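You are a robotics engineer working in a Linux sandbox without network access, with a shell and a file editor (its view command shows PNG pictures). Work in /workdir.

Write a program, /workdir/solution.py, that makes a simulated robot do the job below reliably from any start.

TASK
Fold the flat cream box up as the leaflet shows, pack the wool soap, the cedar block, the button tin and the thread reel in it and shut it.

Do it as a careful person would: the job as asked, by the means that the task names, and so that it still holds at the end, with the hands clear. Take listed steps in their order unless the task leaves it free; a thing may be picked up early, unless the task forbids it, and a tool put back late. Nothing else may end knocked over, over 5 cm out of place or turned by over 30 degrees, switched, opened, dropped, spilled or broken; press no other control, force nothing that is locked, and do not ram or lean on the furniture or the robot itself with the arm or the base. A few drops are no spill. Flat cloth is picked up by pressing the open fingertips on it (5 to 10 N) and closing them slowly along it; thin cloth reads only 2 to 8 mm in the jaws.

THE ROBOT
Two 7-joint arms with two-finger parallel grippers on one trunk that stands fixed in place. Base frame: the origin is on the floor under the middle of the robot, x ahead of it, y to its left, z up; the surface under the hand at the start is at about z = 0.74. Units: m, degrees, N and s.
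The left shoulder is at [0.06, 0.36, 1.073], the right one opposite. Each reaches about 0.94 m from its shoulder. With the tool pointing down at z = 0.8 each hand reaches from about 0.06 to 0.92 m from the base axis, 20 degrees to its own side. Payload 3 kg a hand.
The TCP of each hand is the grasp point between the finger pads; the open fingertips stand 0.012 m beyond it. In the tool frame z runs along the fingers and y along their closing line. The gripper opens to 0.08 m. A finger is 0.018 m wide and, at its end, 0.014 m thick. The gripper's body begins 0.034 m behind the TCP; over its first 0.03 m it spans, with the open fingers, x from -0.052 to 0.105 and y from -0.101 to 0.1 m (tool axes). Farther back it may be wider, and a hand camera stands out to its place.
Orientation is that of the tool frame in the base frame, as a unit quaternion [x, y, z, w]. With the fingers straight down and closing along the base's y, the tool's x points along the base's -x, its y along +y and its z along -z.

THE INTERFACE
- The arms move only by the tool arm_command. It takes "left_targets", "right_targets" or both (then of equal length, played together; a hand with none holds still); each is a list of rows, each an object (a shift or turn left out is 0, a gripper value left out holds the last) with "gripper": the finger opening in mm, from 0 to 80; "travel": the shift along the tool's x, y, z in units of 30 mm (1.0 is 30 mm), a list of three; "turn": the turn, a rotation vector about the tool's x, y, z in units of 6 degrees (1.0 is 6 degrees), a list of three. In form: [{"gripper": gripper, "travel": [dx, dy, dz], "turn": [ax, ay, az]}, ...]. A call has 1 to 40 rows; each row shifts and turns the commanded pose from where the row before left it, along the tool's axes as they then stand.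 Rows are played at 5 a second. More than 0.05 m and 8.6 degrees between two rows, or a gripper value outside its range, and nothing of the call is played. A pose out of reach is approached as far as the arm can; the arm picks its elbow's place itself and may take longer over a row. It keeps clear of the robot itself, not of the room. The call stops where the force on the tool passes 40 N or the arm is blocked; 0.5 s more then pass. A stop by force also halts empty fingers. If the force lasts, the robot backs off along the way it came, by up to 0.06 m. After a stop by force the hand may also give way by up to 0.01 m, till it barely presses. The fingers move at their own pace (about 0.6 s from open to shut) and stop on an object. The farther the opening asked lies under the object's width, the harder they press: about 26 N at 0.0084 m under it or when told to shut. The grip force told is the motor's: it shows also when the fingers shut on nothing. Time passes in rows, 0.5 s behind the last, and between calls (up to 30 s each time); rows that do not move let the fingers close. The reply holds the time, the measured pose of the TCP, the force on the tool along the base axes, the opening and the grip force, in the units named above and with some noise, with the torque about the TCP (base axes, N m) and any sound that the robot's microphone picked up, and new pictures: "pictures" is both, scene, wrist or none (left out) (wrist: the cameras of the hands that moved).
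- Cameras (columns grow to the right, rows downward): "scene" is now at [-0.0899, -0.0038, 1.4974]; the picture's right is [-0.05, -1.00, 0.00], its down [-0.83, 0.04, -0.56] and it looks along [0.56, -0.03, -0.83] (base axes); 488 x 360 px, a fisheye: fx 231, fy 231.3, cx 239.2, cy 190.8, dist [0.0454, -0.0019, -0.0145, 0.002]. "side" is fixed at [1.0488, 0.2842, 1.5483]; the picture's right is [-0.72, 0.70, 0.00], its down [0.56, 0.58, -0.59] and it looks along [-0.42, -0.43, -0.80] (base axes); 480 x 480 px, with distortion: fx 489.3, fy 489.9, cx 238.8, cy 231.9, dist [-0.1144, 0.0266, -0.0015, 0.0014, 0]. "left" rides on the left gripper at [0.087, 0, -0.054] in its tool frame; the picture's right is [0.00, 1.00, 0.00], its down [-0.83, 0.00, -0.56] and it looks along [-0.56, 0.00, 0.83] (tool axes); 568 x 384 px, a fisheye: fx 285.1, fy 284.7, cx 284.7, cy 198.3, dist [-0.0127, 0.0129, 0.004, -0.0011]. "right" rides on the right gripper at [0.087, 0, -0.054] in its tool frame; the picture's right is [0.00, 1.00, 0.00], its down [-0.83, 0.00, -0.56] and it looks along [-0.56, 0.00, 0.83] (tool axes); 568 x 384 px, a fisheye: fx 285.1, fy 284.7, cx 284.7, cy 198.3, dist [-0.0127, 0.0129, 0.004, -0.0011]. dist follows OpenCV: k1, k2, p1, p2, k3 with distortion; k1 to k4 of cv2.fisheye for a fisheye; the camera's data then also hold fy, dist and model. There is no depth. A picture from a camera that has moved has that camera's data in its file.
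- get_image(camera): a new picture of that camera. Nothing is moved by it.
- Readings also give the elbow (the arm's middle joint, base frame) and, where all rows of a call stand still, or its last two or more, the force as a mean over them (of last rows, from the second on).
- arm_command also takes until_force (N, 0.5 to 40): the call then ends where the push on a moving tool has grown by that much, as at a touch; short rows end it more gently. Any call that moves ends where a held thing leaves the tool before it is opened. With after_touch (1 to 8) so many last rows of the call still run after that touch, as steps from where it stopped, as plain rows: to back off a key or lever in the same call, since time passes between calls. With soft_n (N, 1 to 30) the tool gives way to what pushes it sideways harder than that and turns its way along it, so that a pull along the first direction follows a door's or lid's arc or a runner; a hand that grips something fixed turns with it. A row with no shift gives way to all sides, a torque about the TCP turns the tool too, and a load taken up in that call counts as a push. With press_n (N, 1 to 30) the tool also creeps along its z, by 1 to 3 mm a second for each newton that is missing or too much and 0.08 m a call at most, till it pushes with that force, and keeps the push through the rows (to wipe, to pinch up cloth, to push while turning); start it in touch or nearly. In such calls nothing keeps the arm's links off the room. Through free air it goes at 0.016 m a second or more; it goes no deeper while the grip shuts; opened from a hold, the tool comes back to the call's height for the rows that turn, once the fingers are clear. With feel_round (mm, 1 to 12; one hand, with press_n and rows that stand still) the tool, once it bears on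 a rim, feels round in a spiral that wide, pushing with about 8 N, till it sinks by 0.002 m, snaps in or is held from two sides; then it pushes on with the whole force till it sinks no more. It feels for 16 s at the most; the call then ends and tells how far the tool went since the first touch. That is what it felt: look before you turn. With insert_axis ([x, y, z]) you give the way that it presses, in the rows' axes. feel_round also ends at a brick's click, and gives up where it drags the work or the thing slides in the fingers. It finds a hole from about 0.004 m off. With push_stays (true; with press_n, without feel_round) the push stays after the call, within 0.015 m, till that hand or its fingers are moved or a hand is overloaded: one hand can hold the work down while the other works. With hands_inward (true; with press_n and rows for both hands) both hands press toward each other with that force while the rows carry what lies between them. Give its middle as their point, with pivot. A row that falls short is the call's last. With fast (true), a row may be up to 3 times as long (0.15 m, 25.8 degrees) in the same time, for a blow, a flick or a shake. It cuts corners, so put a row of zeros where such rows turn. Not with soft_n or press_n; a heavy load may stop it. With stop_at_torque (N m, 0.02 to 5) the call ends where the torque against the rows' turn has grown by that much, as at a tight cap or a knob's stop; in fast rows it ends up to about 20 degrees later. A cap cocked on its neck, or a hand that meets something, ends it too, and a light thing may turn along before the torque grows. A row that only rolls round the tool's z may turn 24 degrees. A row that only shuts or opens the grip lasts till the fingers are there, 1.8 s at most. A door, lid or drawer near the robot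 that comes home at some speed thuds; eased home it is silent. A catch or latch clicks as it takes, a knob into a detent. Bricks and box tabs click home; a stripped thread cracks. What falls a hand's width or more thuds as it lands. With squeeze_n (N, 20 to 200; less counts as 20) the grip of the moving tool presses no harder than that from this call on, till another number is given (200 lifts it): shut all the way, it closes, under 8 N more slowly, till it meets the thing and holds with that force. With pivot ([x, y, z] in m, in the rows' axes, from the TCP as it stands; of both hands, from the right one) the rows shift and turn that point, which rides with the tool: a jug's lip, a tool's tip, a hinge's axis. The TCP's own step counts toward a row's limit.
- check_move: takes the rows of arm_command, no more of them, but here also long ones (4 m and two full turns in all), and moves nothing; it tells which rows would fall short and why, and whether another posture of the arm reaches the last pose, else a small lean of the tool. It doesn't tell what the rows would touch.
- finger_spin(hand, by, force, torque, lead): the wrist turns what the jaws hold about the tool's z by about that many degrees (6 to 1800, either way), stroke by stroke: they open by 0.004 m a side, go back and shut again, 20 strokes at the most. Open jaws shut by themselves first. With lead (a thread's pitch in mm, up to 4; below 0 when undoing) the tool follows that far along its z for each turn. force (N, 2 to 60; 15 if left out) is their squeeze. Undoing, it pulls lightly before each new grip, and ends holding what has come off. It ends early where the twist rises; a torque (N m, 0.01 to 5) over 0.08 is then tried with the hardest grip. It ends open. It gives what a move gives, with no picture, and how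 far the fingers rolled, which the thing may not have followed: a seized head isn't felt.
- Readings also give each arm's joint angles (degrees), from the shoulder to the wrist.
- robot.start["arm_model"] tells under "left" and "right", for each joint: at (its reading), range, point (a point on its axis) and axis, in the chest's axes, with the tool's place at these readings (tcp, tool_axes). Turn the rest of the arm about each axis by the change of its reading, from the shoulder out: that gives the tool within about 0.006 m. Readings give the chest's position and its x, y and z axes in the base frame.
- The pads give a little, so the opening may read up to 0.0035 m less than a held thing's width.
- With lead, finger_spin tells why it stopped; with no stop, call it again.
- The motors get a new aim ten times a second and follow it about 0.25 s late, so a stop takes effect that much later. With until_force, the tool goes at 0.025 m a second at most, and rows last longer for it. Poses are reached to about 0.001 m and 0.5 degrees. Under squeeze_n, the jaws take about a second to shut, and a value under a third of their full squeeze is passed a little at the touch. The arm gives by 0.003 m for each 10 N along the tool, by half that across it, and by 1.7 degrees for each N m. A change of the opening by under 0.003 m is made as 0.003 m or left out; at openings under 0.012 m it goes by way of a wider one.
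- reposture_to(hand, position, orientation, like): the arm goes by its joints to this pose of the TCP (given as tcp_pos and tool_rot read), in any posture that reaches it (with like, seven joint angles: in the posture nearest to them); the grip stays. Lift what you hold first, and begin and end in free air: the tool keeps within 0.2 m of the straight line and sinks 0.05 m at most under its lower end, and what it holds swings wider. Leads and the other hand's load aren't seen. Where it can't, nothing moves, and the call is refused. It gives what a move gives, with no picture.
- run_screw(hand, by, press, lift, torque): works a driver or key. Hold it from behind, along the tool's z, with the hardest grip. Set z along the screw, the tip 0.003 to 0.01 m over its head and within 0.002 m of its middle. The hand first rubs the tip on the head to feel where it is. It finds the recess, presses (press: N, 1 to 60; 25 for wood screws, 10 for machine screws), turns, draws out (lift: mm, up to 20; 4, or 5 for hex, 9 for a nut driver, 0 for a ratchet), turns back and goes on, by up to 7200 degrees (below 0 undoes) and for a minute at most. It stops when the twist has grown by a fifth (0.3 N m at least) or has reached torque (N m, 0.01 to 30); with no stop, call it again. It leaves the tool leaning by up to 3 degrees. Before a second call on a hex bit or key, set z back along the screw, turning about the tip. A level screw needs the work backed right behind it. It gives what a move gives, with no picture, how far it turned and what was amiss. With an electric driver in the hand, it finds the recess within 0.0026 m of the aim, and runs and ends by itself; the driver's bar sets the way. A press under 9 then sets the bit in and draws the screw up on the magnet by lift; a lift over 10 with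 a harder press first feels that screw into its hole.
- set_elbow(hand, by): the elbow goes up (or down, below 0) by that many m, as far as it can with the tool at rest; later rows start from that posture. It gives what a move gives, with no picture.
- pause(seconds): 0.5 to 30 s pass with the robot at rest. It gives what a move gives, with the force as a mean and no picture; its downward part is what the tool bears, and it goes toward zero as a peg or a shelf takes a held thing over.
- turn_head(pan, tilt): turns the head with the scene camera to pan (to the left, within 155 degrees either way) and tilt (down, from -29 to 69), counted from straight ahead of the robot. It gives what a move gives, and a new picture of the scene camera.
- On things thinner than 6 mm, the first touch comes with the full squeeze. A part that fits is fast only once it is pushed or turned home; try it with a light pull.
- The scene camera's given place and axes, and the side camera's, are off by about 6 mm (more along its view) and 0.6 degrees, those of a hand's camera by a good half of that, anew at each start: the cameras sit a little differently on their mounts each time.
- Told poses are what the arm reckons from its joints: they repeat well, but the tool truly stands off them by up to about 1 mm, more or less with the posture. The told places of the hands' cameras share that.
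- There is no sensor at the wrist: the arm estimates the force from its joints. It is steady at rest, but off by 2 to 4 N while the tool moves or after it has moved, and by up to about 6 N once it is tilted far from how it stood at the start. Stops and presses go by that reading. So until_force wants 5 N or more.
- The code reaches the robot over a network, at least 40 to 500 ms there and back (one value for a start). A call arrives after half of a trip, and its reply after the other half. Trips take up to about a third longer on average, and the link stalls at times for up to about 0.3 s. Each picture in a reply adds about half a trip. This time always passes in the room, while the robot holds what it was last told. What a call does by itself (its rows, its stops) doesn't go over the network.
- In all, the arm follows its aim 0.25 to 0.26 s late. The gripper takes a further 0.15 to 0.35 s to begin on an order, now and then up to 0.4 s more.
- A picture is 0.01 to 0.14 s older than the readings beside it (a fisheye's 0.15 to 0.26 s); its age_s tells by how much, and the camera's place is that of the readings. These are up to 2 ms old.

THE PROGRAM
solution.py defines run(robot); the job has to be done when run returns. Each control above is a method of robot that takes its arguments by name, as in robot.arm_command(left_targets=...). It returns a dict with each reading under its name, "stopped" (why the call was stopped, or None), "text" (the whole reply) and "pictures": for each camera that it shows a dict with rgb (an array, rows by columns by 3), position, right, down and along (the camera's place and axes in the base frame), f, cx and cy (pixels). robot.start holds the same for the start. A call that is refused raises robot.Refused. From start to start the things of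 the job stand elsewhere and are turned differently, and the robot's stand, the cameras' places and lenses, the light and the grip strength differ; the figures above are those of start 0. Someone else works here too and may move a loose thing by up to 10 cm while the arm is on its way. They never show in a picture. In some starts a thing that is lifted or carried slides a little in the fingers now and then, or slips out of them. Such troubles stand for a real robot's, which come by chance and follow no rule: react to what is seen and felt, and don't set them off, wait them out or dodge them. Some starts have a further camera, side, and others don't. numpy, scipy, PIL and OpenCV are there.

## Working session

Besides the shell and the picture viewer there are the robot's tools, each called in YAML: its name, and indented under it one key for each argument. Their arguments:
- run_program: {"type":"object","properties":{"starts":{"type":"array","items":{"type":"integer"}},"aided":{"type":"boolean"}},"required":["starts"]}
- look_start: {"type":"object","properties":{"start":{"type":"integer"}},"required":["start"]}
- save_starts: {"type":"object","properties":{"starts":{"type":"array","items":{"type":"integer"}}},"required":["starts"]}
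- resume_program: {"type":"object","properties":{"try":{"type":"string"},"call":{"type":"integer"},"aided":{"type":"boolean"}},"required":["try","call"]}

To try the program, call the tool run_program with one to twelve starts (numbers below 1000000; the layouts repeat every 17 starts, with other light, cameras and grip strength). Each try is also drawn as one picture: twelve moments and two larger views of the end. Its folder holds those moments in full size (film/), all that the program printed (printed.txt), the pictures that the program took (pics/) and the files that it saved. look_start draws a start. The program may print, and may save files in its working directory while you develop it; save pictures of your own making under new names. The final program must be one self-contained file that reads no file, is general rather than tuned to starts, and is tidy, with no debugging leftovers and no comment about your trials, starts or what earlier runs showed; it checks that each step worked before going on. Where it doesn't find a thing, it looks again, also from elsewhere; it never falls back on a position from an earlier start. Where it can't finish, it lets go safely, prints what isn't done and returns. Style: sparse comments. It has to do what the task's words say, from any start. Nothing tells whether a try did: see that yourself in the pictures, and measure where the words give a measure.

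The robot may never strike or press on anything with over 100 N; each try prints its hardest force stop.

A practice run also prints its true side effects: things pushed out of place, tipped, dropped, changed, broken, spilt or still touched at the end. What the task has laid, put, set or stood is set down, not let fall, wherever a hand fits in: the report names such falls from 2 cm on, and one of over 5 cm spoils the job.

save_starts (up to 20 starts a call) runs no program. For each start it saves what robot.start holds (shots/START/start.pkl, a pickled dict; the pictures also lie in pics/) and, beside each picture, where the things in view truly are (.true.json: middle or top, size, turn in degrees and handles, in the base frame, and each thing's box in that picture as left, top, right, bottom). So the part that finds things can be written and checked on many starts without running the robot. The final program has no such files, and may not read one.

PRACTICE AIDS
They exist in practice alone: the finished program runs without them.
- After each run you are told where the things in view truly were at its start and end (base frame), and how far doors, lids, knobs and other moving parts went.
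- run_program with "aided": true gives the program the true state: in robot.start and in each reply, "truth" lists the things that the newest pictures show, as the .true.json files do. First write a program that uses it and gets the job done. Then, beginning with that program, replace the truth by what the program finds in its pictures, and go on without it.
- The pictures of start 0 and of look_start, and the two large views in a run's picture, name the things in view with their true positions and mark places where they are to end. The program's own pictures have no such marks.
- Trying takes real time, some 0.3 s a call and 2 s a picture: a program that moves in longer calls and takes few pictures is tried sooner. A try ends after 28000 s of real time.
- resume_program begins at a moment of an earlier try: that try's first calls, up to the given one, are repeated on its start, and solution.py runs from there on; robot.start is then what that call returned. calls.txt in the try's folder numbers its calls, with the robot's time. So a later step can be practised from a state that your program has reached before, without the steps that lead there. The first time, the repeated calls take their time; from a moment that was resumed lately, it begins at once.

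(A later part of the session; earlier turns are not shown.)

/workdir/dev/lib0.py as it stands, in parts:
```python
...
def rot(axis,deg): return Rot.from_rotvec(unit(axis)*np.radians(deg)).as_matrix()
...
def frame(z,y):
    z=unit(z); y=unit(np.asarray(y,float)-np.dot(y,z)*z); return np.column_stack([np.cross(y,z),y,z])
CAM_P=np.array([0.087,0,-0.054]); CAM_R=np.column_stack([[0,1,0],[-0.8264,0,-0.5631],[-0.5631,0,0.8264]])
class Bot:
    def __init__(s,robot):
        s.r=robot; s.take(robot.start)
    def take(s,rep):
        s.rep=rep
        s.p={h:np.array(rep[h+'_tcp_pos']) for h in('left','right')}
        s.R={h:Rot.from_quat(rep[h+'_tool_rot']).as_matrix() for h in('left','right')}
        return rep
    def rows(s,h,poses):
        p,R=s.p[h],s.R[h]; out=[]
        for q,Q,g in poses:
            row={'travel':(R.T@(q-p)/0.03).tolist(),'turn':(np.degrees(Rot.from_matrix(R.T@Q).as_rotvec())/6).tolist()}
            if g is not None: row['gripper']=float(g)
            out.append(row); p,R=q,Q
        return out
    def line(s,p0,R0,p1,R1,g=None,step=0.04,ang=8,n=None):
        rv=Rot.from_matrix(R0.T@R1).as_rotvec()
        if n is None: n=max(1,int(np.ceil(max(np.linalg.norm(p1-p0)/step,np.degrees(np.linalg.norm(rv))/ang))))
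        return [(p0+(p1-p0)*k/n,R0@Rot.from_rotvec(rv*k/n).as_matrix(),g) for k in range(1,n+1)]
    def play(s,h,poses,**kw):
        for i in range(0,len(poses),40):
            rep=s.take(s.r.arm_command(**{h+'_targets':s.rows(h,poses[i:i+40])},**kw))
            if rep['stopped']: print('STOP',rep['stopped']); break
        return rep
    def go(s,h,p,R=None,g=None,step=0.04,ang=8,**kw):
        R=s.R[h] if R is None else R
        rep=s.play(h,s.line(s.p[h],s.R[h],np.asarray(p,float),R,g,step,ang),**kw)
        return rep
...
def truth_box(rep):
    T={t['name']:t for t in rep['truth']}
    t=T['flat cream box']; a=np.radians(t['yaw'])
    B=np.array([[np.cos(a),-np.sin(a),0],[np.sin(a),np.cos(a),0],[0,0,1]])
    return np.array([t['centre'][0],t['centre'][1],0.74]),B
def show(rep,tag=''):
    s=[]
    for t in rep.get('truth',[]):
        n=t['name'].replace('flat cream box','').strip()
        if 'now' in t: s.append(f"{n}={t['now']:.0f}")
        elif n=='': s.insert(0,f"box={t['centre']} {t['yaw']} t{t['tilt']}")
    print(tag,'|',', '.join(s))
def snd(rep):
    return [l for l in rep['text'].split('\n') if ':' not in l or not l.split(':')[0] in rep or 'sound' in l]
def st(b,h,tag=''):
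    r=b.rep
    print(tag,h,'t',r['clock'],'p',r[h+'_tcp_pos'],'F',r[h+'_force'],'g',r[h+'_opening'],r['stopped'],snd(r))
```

```bash
cd /workdir; head -20 runs/004_start0/printed.txt | cut -c1-250; ls runs/004_start0/pics; cat > dev/mont.py <<'EOF'
import sys,cv2,numpy as np,glob,os
# usage: mont.py run pattern [cols] [scale] [from] [to]
run=sorted(glob.glob('/workdir/runs/%s*'%sys.argv[1]))[0] if sys.argv[1]!='last' else sorted(glob.glob('/workdir/runs/*'),key=os.path.getmtime)[-1]
fs=sorted(sum([glob.glob(run+'/'+('' if '/' in p else 'pics/')+p) for p in sys.argv[2].split(',')],[]))
fs=[f for f in fs if f.endswith('png') and not os.path.basename(f).startswith('000_')]
cols=int(sys.argv[3]) if len(sys.argv)>3 else 3
sc=float(sys.argv[4]) if len(sys.argv)>4 else 1
if len(sys.argv)>5: fs=fs[int(sys.argv[5]):int(sys.argv[6]) if len(sys.argv)>6 else None]
ims=[cv2.imread(f) for f in fs]
H=max(i.shape[0] for i in ims); Wd=max(i.shape[1] for i in ims)
out=[]
for f,i in zip(fs,ims):
    c=np.zeros((H,Wd,3),np.uint8); c[:i.shape[0],:i.shape[1]]=i
    c=cv2.resize(c,None,fx=sc,fy=sc,interpolation=cv2.INTER_CUBIC if sc>1 else cv2.INTER_AREA)
    cv2.putText(c,os.path.basename(f)[:-4],(5,18),0,0.6,(0,0,255),2); out.append(c)
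while len(out)%cols: out.append(np.zeros_like(out[0]))
cv2.imwrite('/workdir/view/m.png',np.vstack([np.hstack(out[i:i+cols]) for i in range(0,len(out),cols)]))
print(run,len(fs))
EOF
python3 dev/mont.py 004 '*' 3 1
```

```text
[[-0.0842  0.9962  0.0226]
 [ 0.9623  0.0872 -0.2578]
 [-0.2588 -0.     -0.9659]]
 left t 2.8 p [0.6091, 0.0289, 0.9015] F [0.5, -0.5, 0.4] g 0.0 None []
 left t 4.2 p [0.6085, 0.028, 0.7668] F [-0.5, -0.4, 1.0] g 0.0 None []
STOP stopped in row 6 (left hand): the force on the tool changed by as much as was asked; the commanded pose now lies on the row's line, as far along as the tool got
 left t 6.0 p [0.6091, 0.0295, 0.7571] F [-1.2, -2.0, 0.3] g 0.0 stopped in row 6 (left hand): the force on the tool changed by as much as was asked; the commanded pose now lies on the row's line, as far along as the tool got []
 left t 7.6 p [0.61, 0.0282, 0.7571] F [-2.4, 1.5, 11.2] g 0.0 None []
[[ 0.0872 -0.9924  0.0868]
 [-0.9962 -0.0868  0.0076]
 [-0.     -0.0872 -0.9962]]
 right t 10.6 p [0.5095, -0.0681, 0.9055] F [0.6, 0.8, 2.6] g 0.0801 None []
 right t 12.0 p [0.5092, -0.068, 0.7668] F [0.8, 0.8, 1.1] g 0.0801 None []
STOP stopped in row 6 (right hand): the force on the tool changed by as much as was asked; the commanded pose now lies on the row's line, as far along as the tool got
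 right t 13.8 p [0.509, -0.0688, 0.7569] F [-0.2, 0.5, 1.3] g 0.0801 stopped in row 6 (right hand): the force on the tool changed by as much as was asked; the commanded pose now lies on the row's line, as far along as the tool got []
 right t 14.6 p [0.5101, -0.0687, 0.758] F [-0.4, 0.0, 1.1] g 0.0801 None []
STOP stopped in row 6 (right hand): the force on the tool changed by as much as was asked; the commanded pose now lies on the row's line, as far along as the tool got
 right t 16.7 p [0.5178, -0.0675, 0.7573] F [-0.9, -0.6, -0.4] g 0.0801 stopped in row 6 (right hand): the force on the tool changed by as much as was asked; the commanded pose now lies on the row's line, as far along as the tool got []
 | box=[0.596, -0.022, 0.741] -174.0 t0, right side=0, front wall=0, right back ear=0, wall top=-0, inner wall=-0, left front ear=0, left side=0, back wall=-0, right front ear=0, right lid wing=0
 left t 16.7 p [0.6107, 0.0282, 0.7567] F [-0.9, -0.2, 12.1] g 0.0 stopped in row 6 (right hand): the force on the tool changed by as much as was asked; the commanded pose now lies on the row's line, as far along as the tool got []
000_left.json
000_left.png
000_right.json
000_right.png
000_scene.json
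000_scene.png
000_side.json
000_side.png
011_right.json
011_right.png
012_right.json
012_right.png
014_right.json
014_right.png
015_right.json
015_right.png
016_side.json
016_side.png
/workdir/runs/004_start0 5
```

View /workdir/view/m.png

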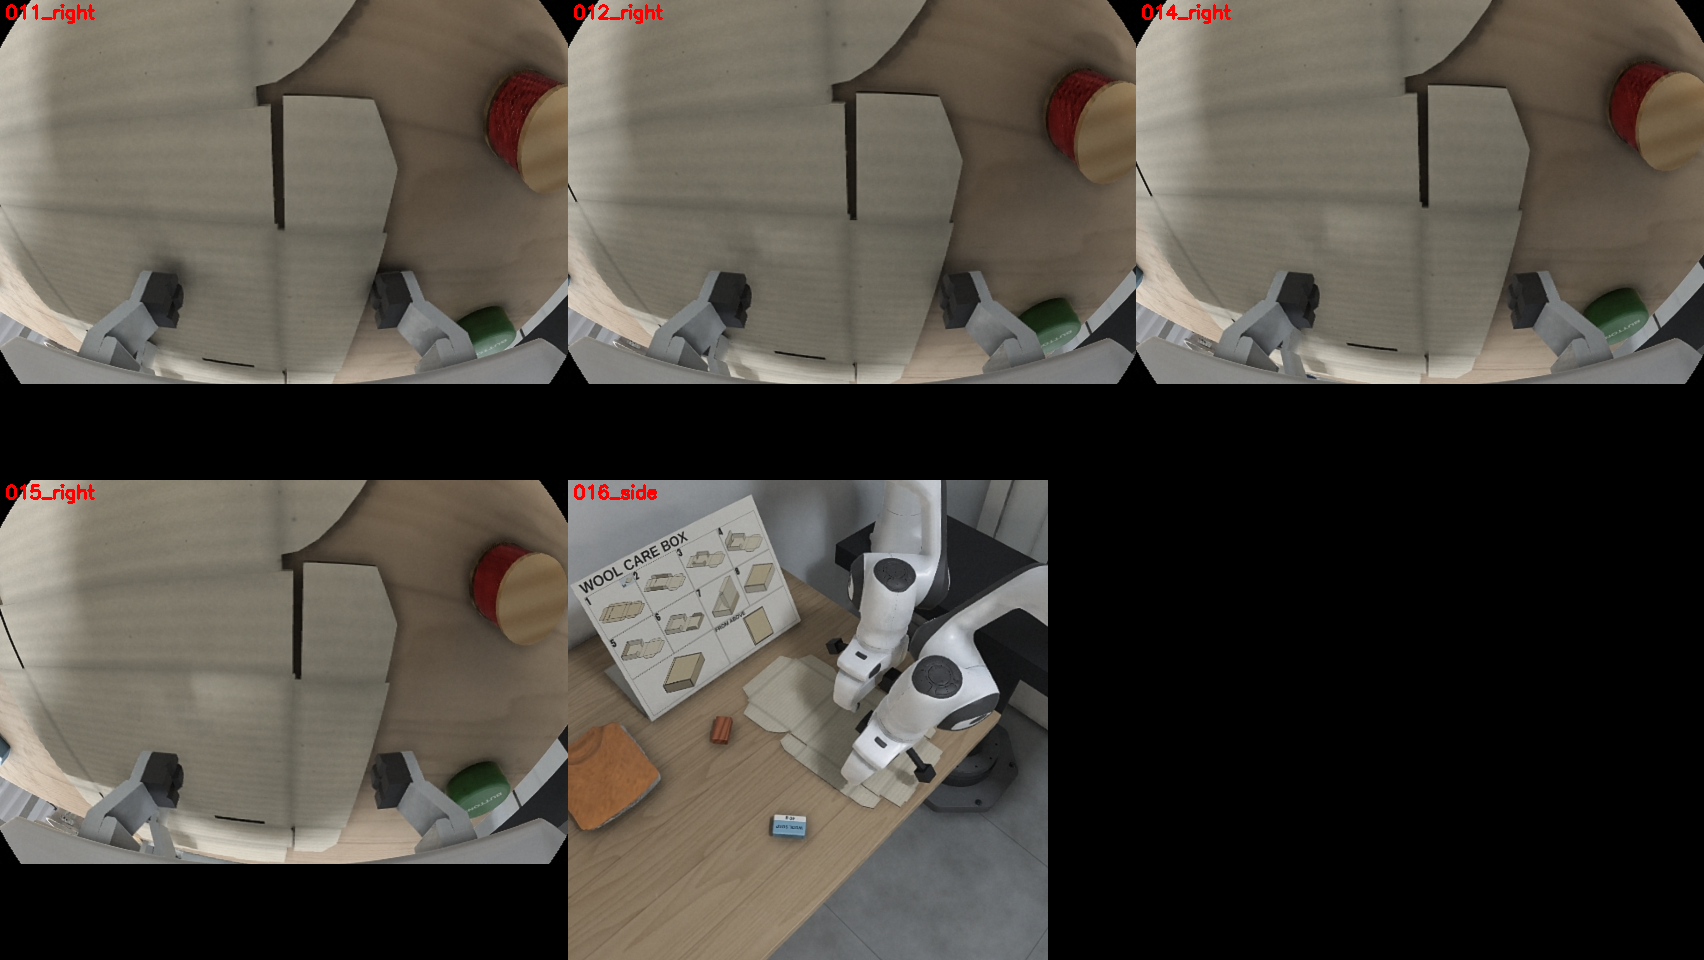

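```bash
cd /workdir/dev && python3 - <<'EOF'
s=open('lib0.py').read()
old=s[s.index('class Bot:'):s.index("    def rows(s,h,poses):")]
new='''class Bot:
    def __init__(s,robot):
        s.r=robot; s.p={}; s.R={}; s.take(robot.start); s.sync('left'); s.sync('right')
    def sync(s,h):
        s.p[h],s.R[h]=s.meas(h)
    def meas(s,h):
        return np.array(s.rep[h+'_tcp_pos']),Rot.from_quat(s.rep[h+'_tool_rot']).as_matrix()
    def take(s,rep):
        s.rep=rep
        return rep
'''
s=s.replace(old,new)
s=s.replace("""            if rep['stopped']: print('STOP',rep['stopped']); break
""","""            if rep['stopped']: print('STOP',rep['stopped'][:150]); s.sync(h); break
            s.p[h],s.R[h]=poses[i:i+40][-1][:2]
            if 'press_n' in kw: s.sync(h)
""")
s=s.replace("""    print(tag,h,'t',r['clock'],'p',r[h+'_tcp_pos'],'F',r[h+'_force'],'g',r[h+'_opening'],r['stopped'],snd(r))""",
"""    p,R=b.meas(h)
    print(tag,h,'t',r['clock'],'p',r[h+'_tcp_pos'],'err',np.round((p-b.p[h])*1000,1),np.round(np.degrees(Rot.from_matrix(R@b.R[h].T).as_rotvec()),1),'F',r[h+'_force'],'g',r[h+'_opening'],snd(r) or '')""")
open('lib0.py','w').write(s)
EOF
cat > e3.py <<'EOF'
def run(robot):
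    b=Bot(robot)
    o,B=truth_box(robot.start)
    W=lambda x,y,z:o+B@np.array([x,y,z])
    X,Y,Z=B.T
    RL=rot(X,15)@frame(-Z,-X)
    tip=lambda p,R:p-R[:,2]*0.012
    b.go('left',tip(W(-0.0,-0.04,0.15),RL),RL,g=80); st(b,'left')
    b.go('left',tip(W(-0.0,-0.04,0.015),RL),RL); st(b,'left')
    b.go('left',tip(W(-0.0,-0.04,0.0045),RL),RL,step=0.003); st(b,'left')
    b.go('left',tip(W(-0.0,-0.04,-0.001),RL),RL,step=0.003); st(b,'left')
    RR=rot(Y,5)@frame(-Z,X)
    pad=lambda p,R:p-R[:,2]*0.012-R[:,1]*0.04
    yy=0.03
    b.go('right',pad(W(0.126,yy,0.15),RR),RR,g=80); st(b,'right')
    for d in (1,2,3,4,6):
        b.go('right',pad(W(0.126,yy,0.03),RR),RR); st(b,'right')
        b.go('right',pad(W(0.126,yy,0.001),RR),RR,step=0.01); st(b,'right')
        x=0.1195-d/1000
        b.go('right',pad(W(x,yy,0.001),RR),RR,step=0.003); st(b,'right',d); st(b,'left')
        P=[(pad(W(x-0.038*(1-np.cos(t)),yy,0.001+0.038*np.sin(t)),RR),RR,None) for t in np.radians(np.arange(3,31,3))]
        r=b.play('right',P,pictures='wrist'); st(b,'right'); show(r)
    show(robot.get_image(camera='side'))
EOF
cat lib0.py e3.py > ../solution.py
```

```text
(no output)
```

run_program:
  starts: [0]
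  aided: true

```text
start 0: the program ran to its end; ended at 41 s after 26 calls; force stops 0; side effects: care box is still touched; picture: runs/005_start0/film.png
truly, at the start (base frame, m): flat cream box middle [0.593, -0.021, 0.741], turned -175.0 degrees; wool soap middle [0.826, 0.025, 0.749], turned -48.0 degrees; flat cream box inside top [0.593, -0.022, 0.743], turned -175.0 degrees; cedar block middle [0.783, -0.215, 0.749], turned -140.0 degrees; button tin middle [0.395, -0.03, 0.749], turned 49.0 degrees; thread reel middle [0.446, -0.148, 0.75], turned 32.0 degrees; flat cream box right lid wing middle [0.518, -0.198, 0.741], turned to 0.0 degrees (shut 90.0, open 0.0); flat cream box lid flap middle [0.615, -0.264, 0.741], turned to 0.0 degrees (shut 90.0, open 0.0); box leaflet middle [0.661, -0.431, 0.873], turned -180.0 degrees; flat cream box lid middle [0.608, -0.187, 0.741], turned to -0.0 degrees (shut 90.0, open 0.0); flat cream box right back ear middle [0.501, -0.115, 0.741], turned to 0.0 degrees (shut 90.0, open 0.0); flat cream box back wall middle [0.601, -0.107, 0.741], turned to -0.0 degrees (shut 90.0, open 0.0); flat cream box inner wall middle [0.581, 0.11, 0.741], turned to 0.0 degrees (shut 90.0, open 0.0); flat cream box left lid wing middle [0.7, -0.182, 0.741], turned to 0.0 degrees (shut 90.0, open 0.0); flat cream box right side middle [0.492, -0.03, 0.741], turned to 0.0 degrees (shut 90.0, open 0.0); flat cream box wall top middle [0.583, 0.088, 0.741], turned to -0.0 degrees (shut 90.0, open 0.0)
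truly, at the end (base frame, m): flat cream box middle [0.594, -0.021, 0.741], turned -175.0 degrees; wool soap middle [0.826, 0.025, 0.749], turned -48.0 degrees; flat cream box inside top [0.594, -0.023, 0.743], turned -175.0 degrees; cedar block middle [0.783, -0.215, 0.749], turned -140.0 degrees; button tin middle [0.395, -0.03, 0.749], turned 49.0 degrees; thread reel middle [0.446, -0.148, 0.75], turned 32.0 degrees; flat cream box front wall middle [0.586, 0.065, 0.741], turned to 0.0 degrees (shut 90.0, open 0.0); flat cream box right side middle [0.493, -0.03, 0.741], turned to 0.0 degrees (shut 90.0, open 0.0); flat cream box right back ear middle [0.501, -0.115, 0.742], turned to 0.0 degrees (shut 90.0, open 0.0); flat cream box wall top middle [0.584, 0.088, 0.741], turned to -0.0 degrees (shut 90.0, open 0.0); flat cream box inner wall middle [0.582, 0.11, 0.742], turned to -0.0 degrees (shut 90.0, open 0.0); flat cream box back wall middle [0.601, -0.107, 0.741], turned to 0.0 degrees (shut 90.0, open 0.0); flat cream box left side middle [0.694, -0.012, 0.741], turned to 0.0 degrees (shut 90.0, open 0.0); flat cream box right front ear middle [0.485, 0.057, 0.742], turned to 0.0 degrees (shut 90.0, open 0.0); flat cream box left front ear middle [0.686, 0.075, 0.742], turned to 0.0 degrees (shut 90.0, open 0.0); flat cream box right lid wing middle [0.518, -0.198, 0.741], turned to 0.0 degrees (shut 90.0, open 0.0)
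truly, parts that move: flat cream box right lid wing turns from 90 (shut) to 0 (open) degrees: 0 at the start, 0 to 0 on the way, 0 at the end; flat cream box lid flap turns from 90 (shut) to 0 (open) degrees: 0 at the start, 0 to 0 on the way, 0 at the end; flat cream box lid turns from 90 (shut) to 0 (open) degrees: -0 at the start, -0 to -0 on the way, -0 at the end; flat cream box right back ear turns from 90 (shut) to 0 (open) degrees: 0 at the start, 0 to 0 on the way, 0 at the end; flat cream box back wall turns from 90 (shut) to 0 (open) degrees: -0 at the start, -0 to -0 on the way, 0 at the end; flat cream box inner wall turns from 90 (shut) to 0 (open) degrees: 0 at the start, 0 to 0 on the way, -0 at the end; flat cream box left lid wing turns from 90 (shut) to 0 (open) degrees: 0 at the start, 0 to 0 on the way, 0 at the end; flat cream box right side turns from 90 (shut) to 0 (open) degrees: 0 at the start, 0 to 0 on the way, 0 at the end
all=-0, back wall=0, left side=0, right front ear=0, left front ear=0, right lid wing=0
 right t 22.9 p [0.5059, -0.0675, 0.789] err [-2.8 -9.   3.6] [ 0.   0.2 -4.1] F [1.4, 0.0, 0.0] g 0.0801 
 right t 24.1 p [0.5059, -0.0672, 0.7607] err [-2.8 -8.7  4.3] [ 0.   0.2 -4.1] F [-0.5, 1.6, 1.3] g 0.0801 
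3 right t 25.5 p [0.5157, -0.0674, 0.7598] err [-2.5 -9.7  3.4] [ 0.   0.2 -4.1] F [0.1, 2.1, 1.9] g 0.0801 
 left t 25.5 p [0.5895, 0.0222, 0.7568] err [0.3 0.3 6.2] [ 0.1 -0.1  0.2] F [-5.1, 0.2, 14.6] g 0.0801 
 right t 28.1 p [0.5205, -0.0673, 0.7795] err [ -2.8 -10.1   4.1] [ 0.   0.2 -4.1] F [0.8, -0.1, 0.9] g 0.0801 
 | box=[0.594, -0.021, 0.741] -175.0 t0, front wall=0, right side=0, right back ear=0, wall top=-0, inner wall=-0, back wall=0, left side=0, right front ear=0, left front ear=0, right lid wing=0
 right t 29.0 p [0.5058, -0.0675, 0.7888] err [-2.9 -9.   3.4] [ 0.   0.2 -4.1] F [0.6, -0.8, 0.6] g 0.0801 
 right t 30.2 p [0.506, -0.0672, 0.7608] err [-2.7 -8.7  4.4] [ 0.   0.2 -4.1] F [0.7, -0.4, 2.0] g 0.0801 
4 right t 31.6 p [0.5166, -0.0678, 0.7606] err [ -2.6 -10.2   4.2] [ 0.   0.2 -4.1] F [0.1, -0.4, 2.1] g 0.0801 
 left t 31.6 p [0.5896, 0.0222, 0.7568] err [0.4 0.3 6.2] [ 0.1 -0.1  0.2] F [-4.5, -0.4, 14.1] g 0.0801 
 right t 34.2 p [0.5216, -0.0671, 0.78] err [ -2.7 -10.    4.6] [ 0.   0.2 -4.1] F [-0.7, 0.4, 1.0] g 0.0801 
 | box=[0.594, -0.021, 0.741] -175.0 t0, front wall=0, right side=0, right back ear=0, wall top=-0, inner wall=-0, back wall=0, left side=0, right front ear=0, left front ear=0, right lid wing=0
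 right t 35.1 p [0.506, -0.0677, 0.7891] err [-2.7 -9.2  3.7] [ 0.   0.2 -4.1] F [1.1, 0.2, 1.0] g 0.0801 
 right t 36.4 p [0.5057, -0.0675, 0.7612] err [-3.  -9.   4.8] [ 0.   0.2 -4.1] F [-1.1, 0.5, 2.5] g 0.0801 
6 right t 38.0 p [0.5181, -0.0673, 0.7603] err [-3.1 -9.9  3.9] [-0.1  0.3 -4.1] F [-1.9, 0.5, 1.4] g 0.0801 
 left t 38.0 p [0.5897, 0.0221, 0.7568] err [0.5 0.2 6.2] [ 0.1 -0.1  0.2] F [-4.7, -0.3, 14.5] g 0.0801 
 right t 40.6 p [0.5233, -0.0678, 0.7794] err [ -3.  -10.8   4. ] [ 0.   0.2 -4.1] F [-0.4, 1.1, 0.8] g 0.0801 
 | box=[0.594, -0.021, 0.741] -175.0 t0, front wall=0, right side=0, right back ear=0, wall top=-0, inner wall=-0, back wall=0, left side=0, right front ear=0, left front ear=0, right lid wing=0
 | box=[0.594, -0.021, 0.741] -175.0 t0, front wall=0, right side=0, right back ear=0, wall top=-0, inner wall=-0, back wall=0, left side=0, right front ear=0, left front ear=0, right lid wing=0
```

```bash
cd /workdir; cat runs/005*/printed.txt | cut -c1-220; python3 dev/mont.py 005 '*' 3 1
```

```text
 left t 2.8 p [0.5894, 0.0217, 0.9015] err [ 0.2 -0.2 -0.1] [ 0.1 -0.2  0. ] F [-0.2, -0.6, 0.6] g 0.0801 
 left t 4.2 p [0.589, 0.0215, 0.7669] err [-0.2 -0.4  0.3] [ 0.  -0.1  0.2] F [-0.5, -0.5, 0.9] g 0.0801 
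 left t 5.7 p [0.5892, 0.0224, 0.7571] err [-0.   0.5  1. ] [ 0.1 -0.1  0.2] F [-1.7, -1.4, 4.2] g 0.0801 
 left t 6.7 p [0.5892, 0.0223, 0.7568] err [-0.   0.4  6.2] [ 0.1 -0.1  0.2] F [-5.5, 0.2, 14.4] g 0.0801 
 right t 9.7 p [0.506, -0.0675, 0.9076] err [-2.7 -9.   2.2] [-0.1  0.3 -3.9] F [0.1, -1.1, 1.8] g 0.0801 
 right t 10.9 p [0.506, -0.0677, 0.7883] err [-2.7 -9.2  2.9] [ 0.   0.2 -3.9] F [0.5, -0.7, 3.3] g 0.0801 
 right t 12.1 p [0.5063, -0.0678, 0.7598] err [-2.4 -9.3  3.4] [ 0.   0.2 -4.1] F [0.5, 0.7, 1.9] g 0.0801 
1 right t 13.4 p [0.5136, -0.0672, 0.7594] err [-2.6 -9.4  3. ] [-0.1  0.3 -4.1] F [0.2, 0.8, 1.2] g 0.0801 
 left t 13.4 p [0.5893, 0.0223, 0.7568] err [0.1 0.4 6.2] [ 0.1 -0.1  0.2] F [-5.5, 0.3, 14.5] g 0.0801 
 right t 16.0 p [0.5186, -0.0673, 0.7786] err [-2.7 -9.9  3.2] [ 0.   0.2 -4.1] F [-0.2, 1.0, -0.2] g 0.0801 
 | box=[0.593, -0.021, 0.741] -175.0 t0, front wall=0, right side=0, right back ear=0, wall top=-0, inner wall=-0, back wall=0, left side=0, right front ear=0, left front ear=0, right lid wing=0
 right t 16.9 p [0.5056, -0.0675, 0.7883] err [-3.1 -9.   2.9] [ 0.   0.2 -4.1] F [-0.3, 0.1, -0.5] g 0.0801 
 right t 18.1 p [0.5061, -0.0674, 0.7604] err [-2.6 -8.9  4. ] [ 0.   0.2 -4.1] F [-0.7, -0.5, 0.1] g 0.0801 
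2 right t 19.3 p [0.5148, -0.0674, 0.7603] err [-2.4 -9.7  3.9] [-0.1  0.3 -4.1] F [-1.7, 0.4, -0.8] g 0.0801 
 left t 19.3 p [0.5894, 0.0222, 0.7568] err [0.2 0.3 6.2] [ 0.1 -0.1  0.2] F [-5.5, 0.2, 14.8] g 0.0801 
 right t 22.0 p [0.5197, -0.0671, 0.7798] err [-2.6 -9.8  4.4] [ 0.   0.2 -4.1] F [-0.4, 0.9, 1.4] g 0.0801 
 | box=[0.593, -0.021, 0.741] -175.0 t0, front wall=0, right side=0, right back ear=0, wall top=-0, inner wall=-0, back wall=0, left side=0, right front ear=0, left front ear=0, right lid wing=0
 right t 22.9 p [0.5059, -0.0675, 0.789] err [-2.8 -9.   3.6] [ 0.   0.2 -4.1] F [1.4, 0.0, 0.0] g 0.0801 
 right t 24.1 p [0.5059, -0.0672, 0.7607] err [-2.8 -8.7  4.3] [ 0.   0.2 -4.1] F [-0.5, 1.6, 1.3] g 0.0801 
3 right t 25.5 p [0.5157, -0.0674, 0.7598] err [-2.5 -9.7  3.4] [ 0.   0.2 -4.1] F [0.1, 2.1, 1.9] g 0.0801 
 left t 25.5 p [0.5895, 0.0222, 0.7568] err [0.3 0.3 6.2] [ 0.1 -0.1  0.2] F [-5.1, 0.2, 14.6] g 0.0801 
 right t 28.1 p [0.5205, -0.0673, 0.7795] err [ -2.8 -10.1   4.1] [ 0.   0.2 -4.1] F [0.8, -0.1, 0.9] g 0.0801 
 | box=[0.594, -0.021, 0.741] -175.0 t0, front wall=0, right side=0, right back ear=0, wall top=-0, inner wall=-0, back wall=0, left side=0, right front ear=0, left front ear=0, right lid wing=0
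 right t 29.0 p [0.5058, -0.0675, 0.7888] err [-2.9 -9.   3.4] [ 0.   0.2 -4.1] F [0.6, -0.8, 0.6] g 0.0801 
 right t 30.2 p [0.506, -0.0672, 0.7608] err [-2.7 -8.7  4.4] [ 0.   0.2 -4.1] F [0.7, -0.4, 2.0] g 0.0801 
4 right t 31.6 p [0.5166, -0.0678, 0.7606] err [ -2.6 -10.2   4.2] [ 0.   0.2 -4.1] F [0.1, -0.4, 2.1] g 0.0801 
 left t 31.6 p [0.5896, 0.0222, 0.7568] err [0.4 0.3 6.2] [ 0.1 -0.1  0.2] F [-4.5, -0.4, 14.1] g 0.0801 
 right t 34.2 p [0.5216, -0.0671, 0.78] err [ -2.7 -10.    4.6] [ 0.   0.2 -4.1] F [-0.7, 0.4, 1.0] g 0.0801 
 | box=[0.594, -0.021, 0.741] -175.0 t0, front wall=0, right side=0, right back ear=0, wall top=-0, inner wall=-0, back wall=0, left side=0, right front ear=0, left front ear=0, right lid wing=0
 right t 35.1 p [0.506, -0.0677, 0.7891] err [-2.7 -9.2  3.7] [ 0.   0.2 -4.1] F [1.1, 0.2, 1.0] g 0.0801 
 right t 36.4 p [0.5057, -0.0675, 0.7612] err [-3.  -9.   4.8] [ 0.   0.2 -4.1] F [-1.1, 0.5, 2.5] g 0.0801 
6 right t 38.0 p [0.5181, -0.0673, 0.7603] err [-3.1 -9.9  3.9] [-0.1  0.3 -4.1] F [-1.9, 0.5, 1.4] g 0.0801 
 left t 38.0 p [0.5897, 0.0221, 0.7568] err [0.5 0.2 6.2] [ 0.1 -0.1  0.2] F [-4.7, -0.3, 14.5] g 0.0801 
 right t 40.6 p [0.5233, -0.0678, 0.7794] err [ -3.  -10.8   4. ] [ 0.   0.2 -4.1] F [-0.4, 1.1, 0.8] g 0.0801 
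 | box=[0.594, -0.021, 0.741] -175.0 t0, front wall=0, right side=0, right back ear=0, wall top=-0, inner wall=-0, back wall=0, left side=0, right front ear=0, left front ear=0, right lid wing=0
 | box=[0.594, -0.021, 0.741] -175.0 t0, front wall=0, right side=0, right back ear=0, wall top=-0, inner wall=-0, back wall=0, left side=0, right front ear=0, left front ear=0, right lid wing=0
/workdir/runs/005_start0 6
```

```bash
cd /workdir/dev && cat >> lib0.py <<'EOF'
import builtins
def print(*a,**k):
    with open('log.txt','a') as f: builtins.print(*a,file=f,**k)
EOF
cat > e4.py <<'EOF'
def run(robot):
    b=Bot(robot)
    o,B=truth_box(robot.start)
    W=lambda x,y,z:o+B@np.array([x,y,z])
    X,Y,Z=B.T
    RL=rot(X,15)@frame(-Z,-X)
    tip=lambda p,R:p-R[:,2]*0.012
    b.go('left',tip(W(-0.0,-0.04,0.15),RL),RL,g=80); st(b,'left')
    b.go('left',tip(W(-0.0,-0.04,0.015),RL),RL); st(b,'left')
    RR=rot(Y,5)@frame(-Z,X)
    pad=lambda p,R:p-R[:,2]*0.012-R[:,1]*0.04
    yy=0.03
    rows=b.rows('right',b.line(b.p['right'],b.R['right'],pad(W(0.126,yy,0.15),RR),RR))
    r=robot.check_move(right_targets=rows); print(r)
    r=b.go('right',pad(W(0.126,yy,0.15),RR),RR,g=80); st(b,'right'); print(r['text']); print([k for k in r])
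    b.sync('right')
    b.go('right',pad(W(0.126,0.12,0.15),RR),RR,g=80); st(b,'right')
    for tilt in (0,15):
      for x in (0.126,0.04):
        R2=rot(X,-tilt)@RR
        b.go('right',pad(W(x,0.12,0.015),R2),R2,g=80); st(b,'right')
        rows=b.rows('right',b.line(b.p['right'],b.R['right'],pad(W(x,-0.04,0.015),R2),R2,step=0.00501))
        r=robot.check_move(right_targets=rows); print(tilt,x,r['text'])
EOF
cat lib0.py e4.py > ../solution.py
```

```text
(no output)
```

run_program:
  starts: [0]
  aided: true

```text
start 0: the program ran to its end; ended at 14 s after 13 calls; force stops 0; side effects: none; picture: runs/006_start0/film.png
truly, at the start (base frame, m): flat cream box middle [0.593, -0.021, 0.741], turned -175.0 degrees; wool soap middle [0.826, 0.025, 0.749], turned -48.0 degrees; flat cream box inside top [0.593, -0.022, 0.743], turned -175.0 degrees; cedar block middle [0.783, -0.215, 0.749], turned -140.0 degrees; button tin middle [0.395, -0.03, 0.749], turned 49.0 degrees; thread reel middle [0.446, -0.148, 0.75], turned 32.0 degrees; flat cream box right lid wing middle [0.518, -0.198, 0.741], turned to 0.0 degrees (shut 90.0, open 0.0); flat cream box lid flap middle [0.615, -0.264, 0.741], turned to 0.0 degrees (shut 90.0, open 0.0); box leaflet middle [0.661, -0.431, 0.873], turned -180.0 degrees; flat cream box lid middle [0.608, -0.187, 0.741], turned to -0.0 degrees (shut 90.0, open 0.0); flat cream box right back ear middle [0.501, -0.115, 0.741], turned to 0.0 degrees (shut 90.0, open 0.0); flat cream box back wall middle [0.601, -0.107, 0.741], turned to -0.0 degrees (shut 90.0, open 0.0); flat cream box inner wall middle [0.581, 0.11, 0.741], turned to 0.0 degrees (shut 90.0, open 0.0); flat cream box left lid wing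 middle [0.7, -0.182, 0.741], turned to 0.0 degrees (shut 90.0, open 0.0); flat cream box right side middle [0.492, -0.03, 0.741], turned to 0.0 degrees (shut 90.0, open 0.0); flat cream box wall top middle [0.583, 0.088, 0.741], turned to -0.0 degrees (shut 90.0, open 0.0)
truly, at the end (base frame, m): flat cream box middle [0.593, -0.021, 0.741], turned -175.0 degrees; wool soap middle [0.826, 0.025, 0.749], turned -48.0 degrees; flat cream box inside top [0.593, -0.022, 0.743], turned -175.0 degrees; cedar block middle [0.783, -0.215, 0.749], turned -140.0 degrees; button tin middle [0.395, -0.03, 0.749], turned 49.0 degrees; thread reel middle [0.446, -0.148, 0.75], turned 32.0 degrees; flat cream box back wall middle [0.601, -0.107, 0.741], turned to -0.0 degrees (shut 90.0, open 0.0); flat cream box front wall middle [0.585, 0.065, 0.741], turned to -0.0 degrees (shut 90.0, open 0.0); flat cream box lid middle [0.608, -0.187, 0.741], turned to -0.0 degrees (shut 90.0, open 0.0); flat cream box wall top middle [0.583, 0.088, 0.741], turned to -0.0 degrees (shut 90.0, open 0.0); flat cream box inner wall middle [0.581, 0.11, 0.741], turned to 0.0 degrees (shut 90.0, open 0.0); flat cream box right lid wing middle [0.518, -0.198, 0.741], turned to 0.0 degrees (shut 90.0, open 0.0); flat cream box left lid wing middle [0.7, -0.182, 0.741], turned to 0.0 degrees (shut 90.0, open 0.0); flat cream box right back ear middle [0.501, -0.115, 0.741], turned to 0.0 degrees (shut 90.0, open 0.0); flat cream box left side middle [0.694, -0.012, 0.741], turned to 0.0 degrees (shut 90.0, open 0.0); flat cream box right side middle [0.492, -0.03, 0.741], turned to 0.0 degrees (shut 90.0, open 0.0)
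truly, parts that move: flat cream box right lid wing turns from 90 (shut) to 0 (open) degrees: 0 at the start, 0 to 0 on the way, 0 at the end; flat cream box lid flap turns from 90 (shut) to 0 (open) degrees: 0 at the start, 0 to 0 on the way, 0 at the end; flat cream box lid turns from 90 (shut) to 0 (open) degrees: -0 at the start, -0 to -0 on the way, -0 at the end; flat cream box right back ear turns from 90 (shut) to 0 (open) degrees: 0 at the start, 0 to 0 on the way, 0 at the end; flat cream box back wall turns from 90 (shut) to 0 (open) degrees: -0 at the start, -0 to -0 on the way, -0 at the end; flat cream box inner wall turns from 90 (shut) to 0 (open) degrees: 0 at the start, 0 to 0 on the way, 0 at the end; flat cream box left lid wing turns from 90 (shut) to 0 (open) degrees: 0 at the start, 0 to 0 on the way, 0 at the end; flat cream box right side turns from 90 (shut) to 0 (open) degrees: 0 at the start, 0 to 0 on the way, 0 at the end
```

```bash
cd /workdir; cat runs/006*/log.txt | cut -c1-700
```

```text
 left t 2.8 p [0.5888, 0.0219, 0.9013] err [-0.4 -0.  -0.3] [ 0.  -0.2 -0.3] F [-0.1, -1.3, 0.7] g 0.0801 
 left t 4.2 p [0.5898, 0.0217, 0.7669] err [ 0.6 -0.2  0.3] [ 0.  -0.2  0. ] F [-0.5, -0.5, 0.9] g 0.0801 
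{'stopped': None, 'text': 'right hand would fall short: row 12 (row 12: the arm would meet the other arm; short by 0.01 m and 4.0 degrees; no clear posture reaches the last pose from here; it does with the tool turned by [10.0, 11.0, 1.0] degrees about the base axes)', 'right hand would fall short': 'row 12 (row 12: the arm would meet the other arm; short by 0.01 m and 4.0 degrees; no clear posture reaches the last pose from here; it does with the tool turned by [10.0, 11.0, 1.0] degrees about the base axes)', 'truth': [{'name': 'flat cream box', 'centre': [0.593, -0.021, 0.741], 'size': [0.163, 0.133, 0.003], 'yaw': -175.0, 'tilt': 0, 'foot_top_z': [0.74, 0.743]}, {'name': 'wool soap', 'cen
 right t 7.4 p [0.5068, -0.0676, 0.9078] err [-1.9 -9.1  2.4] [ 0.2  0.1 -3.7] F [1.3, -1.5, 2.5] g 0.0801 
clock: 7.4
left_tcp_pos: [0.5894, 0.0222, 0.7663]
left_tool_rot: [0.67, 0.731, -0.087, 0.097]
left_force: [-0.3, -0.7, 0.5]
left_torque: [-0.1, -0.01, 0.01]
left_opening: 0.0801
left_finger_force: 0.2
left_joint angles: [11.5, 41.9, 19.4, 113.9, -0.1, 18.1, -59.7]
left_elbow: [0.3177, 0.2801, 1.2561]
right_tcp_pos: [0.5068, -0.0676, 0.9078]
right_tool_rot: [0.714, -0.698, 0.029, -0.032]
right_force: [1.3, -1.5, 2.5]
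right_torque: [0.24, 0.09, -0.06]
right_opening: 0.0801
right_finger_force: 0.1
right_joint angles: [18.7, 10.7, 14.6, 133.5, -9.5, 32.3, -50.5]
right_elbow: [0.1831, -0.2961, 1.3692]
right hand out of reach, approached as far as the arm can: row 12 (row 12: the arm would meet the other arm; short by 0.01 m and 4.0 degrees)
right joints allow a turn about the tool's z of: [30.0, -50.0]
chest position: [-0.0, 0.0002, 1.0728]
chest axes: [[1.0, 0.0001, -0.0001], [-0.0001, 1.0, -0.0001], [0.0001, 0.0001, 1.0]]
head pan, tilt: [-2.9, 56.1]
['stopped', 'text', 'clock', 'left_tcp_pos', 'left_tool_rot', 'left_force', 'left_torque', 'left_opening', 'left_finger_force', 'left_joint angles', 'left_elbow', 'right_tcp_pos', 'right_tool_rot', 'right_force', 'right_torque', 'right_opening', 'right_finger_force', 'right_joint angles', 'right_elbow', 'right hand out of reach, approached as far as the arm can', "right joints allow a turn about the tool's z of", 'chest position', 'chest axes', 'head pan, tilt', 'truth', 'pictures']
 right t 8.6 p [0.5157, -0.1486, 0.9057] err [-0.9 -0.5  0.3] [ 0.2  0.1 -0.2] F [-0.4, 0.8, 0.8] g 0.0801 
 right t 10.0 p [0.5166, -0.1485, 0.7712] err [ 0.  -0.4  0.8] [-0.  -0.  -0.3] F [-1.1, 1.9, 0.4] g 0.0801 
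0 0.126 right hand would fall short: row 19, 20, 21, 22, 23, 24, 25, 26, 27, 28, 29, 30, 31, 32 (row 19: the arm would meet the other arm; short by 0.004 m and 0.0 degrees; no clear posture reaches the last pose from here; it does with the tool turned by [19.0, 23.0, 2.0] degrees about the base axes)
 right t 11.4 p [0.602, -0.1414, 0.7705] err [-0.3 -0.8  0.1] [ 0.   0.2 -0.3] F [-1.4, -0.1, 1.7] g 0.0801 
0 0.04 right hand would fall short: row 24, 25, 26, 27, 28, 29, 30, 31, 32 (row 24: the arm would meet the other arm; short by 0.005 m and 0.0 degrees; no clear posture reaches the last pose from here; it does with the tool turned by [19.0, 23.0, 2.0] degrees about the base axes)
 right t 12.8 p [0.5159, -0.1519, 0.7704] err [-1.   0.2  0.5] [-0.2 -0.  -0.4] F [-0.5, 0.3, 0.0] g 0.0801 
15 0.126 right hand would fall short: row 31, 32 (row 31: the arm would meet the other arm; short by 0.005 m and 0.0 degrees; no clear posture reaches the last pose from here; it does with the tool turned by [-1.0, 14.0, 4.0] degrees about the base axes)
 right t 14.1 p [0.6024, -0.1456, 0.7709] err [-0.2 -1.   1. ] [-0.2  0.4 -0.3] F [-0.8, 0.9, 1.3] g 0.0801 
15 0.04 every row is in reach
```

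```bash
cd /workdir/dev && python3 - <<'EOF'
s=open('lib0.py').read()
s=s.replace("""            if 'press_n' in kw: s.sync(h)
""","""            if 'press_n' in kw: s.sync(h)
            if 'out of reach' in rep['text']: print('SHORT',[l for l in rep['text'].split('\\n') if 'out of reach' in l]); s.sync(h)
""")
s=s.replace("""    return [l for l in rep['text'].split('\\n') if ':' not in l or not l.split(':')[0] in rep or 'sound' in l]""",
"""    return [l[:150] for l in rep['text'].split('\\n') if not l.startswith(('left_','right_','clock','chest','head','left joints','right joints'))]""")
open('lib0.py','w').write(s)
EOF
cat > e3.py <<'EOF'
def run(robot):
    b=Bot(robot)
    o,B=truth_box(robot.start)
    W=lambda x,y,z:o+B@np.array([x,y,z])
    X,Y,Z=B.T
    RL=rot(X,15)@frame(-Z,-X)
    tip=lambda p,R:p-R[:,2]*0.012-R[:,0]*0.009
    b.go('left',tip(W(-0.02,-0.03,0.15),RL),RL,g=80); st(b,'left')
    b.go('left',tip(W(-0.02,-0.03,0.015),RL),RL); st(b,'left')
    b.go('left',tip(W(-0.02,-0.03,-0.004),RL),RL,step=0.003); st(b,'left')
    RR=rot(Y,5)@rot(X,-12)@frame(-Z,X)
    pad=lambda p,R:tip(p,R)-R[:,1]*0.04
    yy=0.03
    b.go('right',pad(W(0.126,yy+0.05,0.15),RR),RR,g=80); st(b,'right')
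    for d in (1,2,3,4,6):
        b.go('right',pad(W(0.126,yy,0.03),RR),RR)
        b.go('right',pad(W(0.126,yy,0.0),RR),RR,step=0.01); st(b,'right')
        x=0.1195-d/1000
        b.go('right',pad(W(x,yy,0.0),RR),RR,step=0.003); st(b,'right',d); st(b,'left')
        P=[(pad(W(x-0.038*(1-np.cos(t)),yy,0.0+0.038*np.sin(t)),RR),RR,None) for t in np.radians(np.arange(3,31,3))]
        r=b.play('right',P,pictures='wrist'); st(b,'right'); show(r)
    show(robot.get_image(camera='side'))
EOF
cat lib0.py e3.py > ../solution.py
```

```text
(no output)
```

run_program:
  starts: [0]
  aided: true

```text
start 0: the program ran to its end; ended at 42 s after 25 calls; force stops 0; side effects: care box is still touched; picture: runs/007_start0/film.png
truly, at the start (base frame, m): flat cream box middle [0.593, -0.021, 0.741], turned -175.0 degrees; wool soap middle [0.826, 0.025, 0.749], turned -48.0 degrees; flat cream box inside top [0.593, -0.022, 0.743], turned -175.0 degrees; cedar block middle [0.783, -0.215, 0.749], turned -140.0 degrees; button tin middle [0.395, -0.03, 0.749], turned 49.0 degrees; thread reel middle [0.446, -0.148, 0.75], turned 32.0 degrees; flat cream box right lid wing middle [0.518, -0.198, 0.741], turned to 0.0 degrees (shut 90.0, open 0.0); flat cream box lid flap middle [0.615, -0.264, 0.741], turned to 0.0 degrees (shut 90.0, open 0.0); box leaflet middle [0.661, -0.431, 0.873], turned -180.0 degrees; flat cream box lid middle [0.608, -0.187, 0.741], turned to -0.0 degrees (shut 90.0, open 0.0); flat cream box right back ear middle [0.501, -0.115, 0.741], turned to 0.0 degrees (shut 90.0, open 0.0); flat cream box back wall middle [0.601, -0.107, 0.741], turned to -0.0 degrees (shut 90.0, open 0.0); flat cream box inner wall middle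 [0.581, 0.11, 0.741], turned to 0.0 degrees (shut 90.0, open 0.0); flat cream box left lid wing middle [0.7, -0.182, 0.741], turned to 0.0 degrees (shut 90.0, open 0.0); flat cream box right side middle [0.492, -0.03, 0.741], turned to 0.0 degrees (shut 90.0, open 0.0); flat cream box wall top middle [0.583, 0.088, 0.741], turned to -0.0 degrees (shut 90.0, open 0.0)
truly, at the end (base frame, m): flat cream box middle [0.596, -0.021, 0.741], turned -174.0 degrees; wool soap middle [0.826, 0.025, 0.749], turned -48.0 degrees; flat cream box inside top [0.596, -0.023, 0.743], turned -174.0 degrees; cedar block middle [0.783, -0.215, 0.749], turned -140.0 degrees; button tin middle [0.395, -0.03, 0.749], turned 49.0 degrees; thread reel middle [0.446, -0.148, 0.75], turned 32.0 degrees; flat cream box right side middle [0.495, -0.031, 0.742], turned to 0.4 degrees (shut 90.0, open 0.0); flat cream box front wall middle [0.587, 0.065, 0.742], turned to 0.0 degrees (shut 90.0, open 0.0); flat cream box right back ear middle [0.504, -0.116, 0.742], turned to 0.0 degrees (shut 90.0, open 0.0); flat cream box left side middle [0.696, -0.011, 0.742], turned to 0.0 degrees (shut 90.0, open 0.0); flat cream box wall top middle [0.585, 0.088, 0.742], turned to -0.0 degrees (shut 90.0, open 0.0); flat cream box left front ear middle [0.688, 0.076, 0.742], turned to 0.0 degrees (shut 90.0, open 0.0); flat cream box back wall middle [0.604, -0.107, 0.741], turned to -0.0 degrees (shut 90.0, open 0.0); flat cream box inner wall middle [0.583, 0.11, 0.742], turned to -0.0 degrees (shut 90.0, open 0.0); flat cream box right front ear middle [0.487, 0.056, 0.742], turned to 0.0 degrees (shut 90.0, open 0.0); flat cream box left back ear middle [0.704, -0.096, 0.742], turned to 0.0 degrees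 (shut 90.0, open 0.0)
truly, parts that move: flat cream box right lid wing turns from 90 (shut) to 0 (open) degrees: 0 at the start, 0 to 0 on the way, 0 at the end; flat cream box lid flap turns from 90 (shut) to 0 (open) degrees: 0 at the start, 0 to 0 on the way, 0 at the end; flat cream box lid turns from 90 (shut) to 0 (open) degrees: -0 at the start, -0 to -0 on the way, -0 at the end; flat cream box right back ear turns from 90 (shut) to 0 (open) degrees: 0 at the start, 0 to 0 on the way, 0 at the end; flat cream box back wall turns from 90 (shut) to 0 (open) degrees: -0 at the start, -0 to -0 on the way, -0 at the end; flat cream box inner wall turns from 90 (shut) to 0 (open) degrees: 0 at the start, 0 to 0 on the way, -0 at the end; flat cream box left lid wing turns from 90 (shut) to 0 (open) degrees: 0 at the start, 0 to 0 on the way, 0 at the end; flat cream box right side turns from 90 (shut) to 0 (open) degrees: 0 at the start, 0 to 1.4 on the way, 0.4 at the end
```

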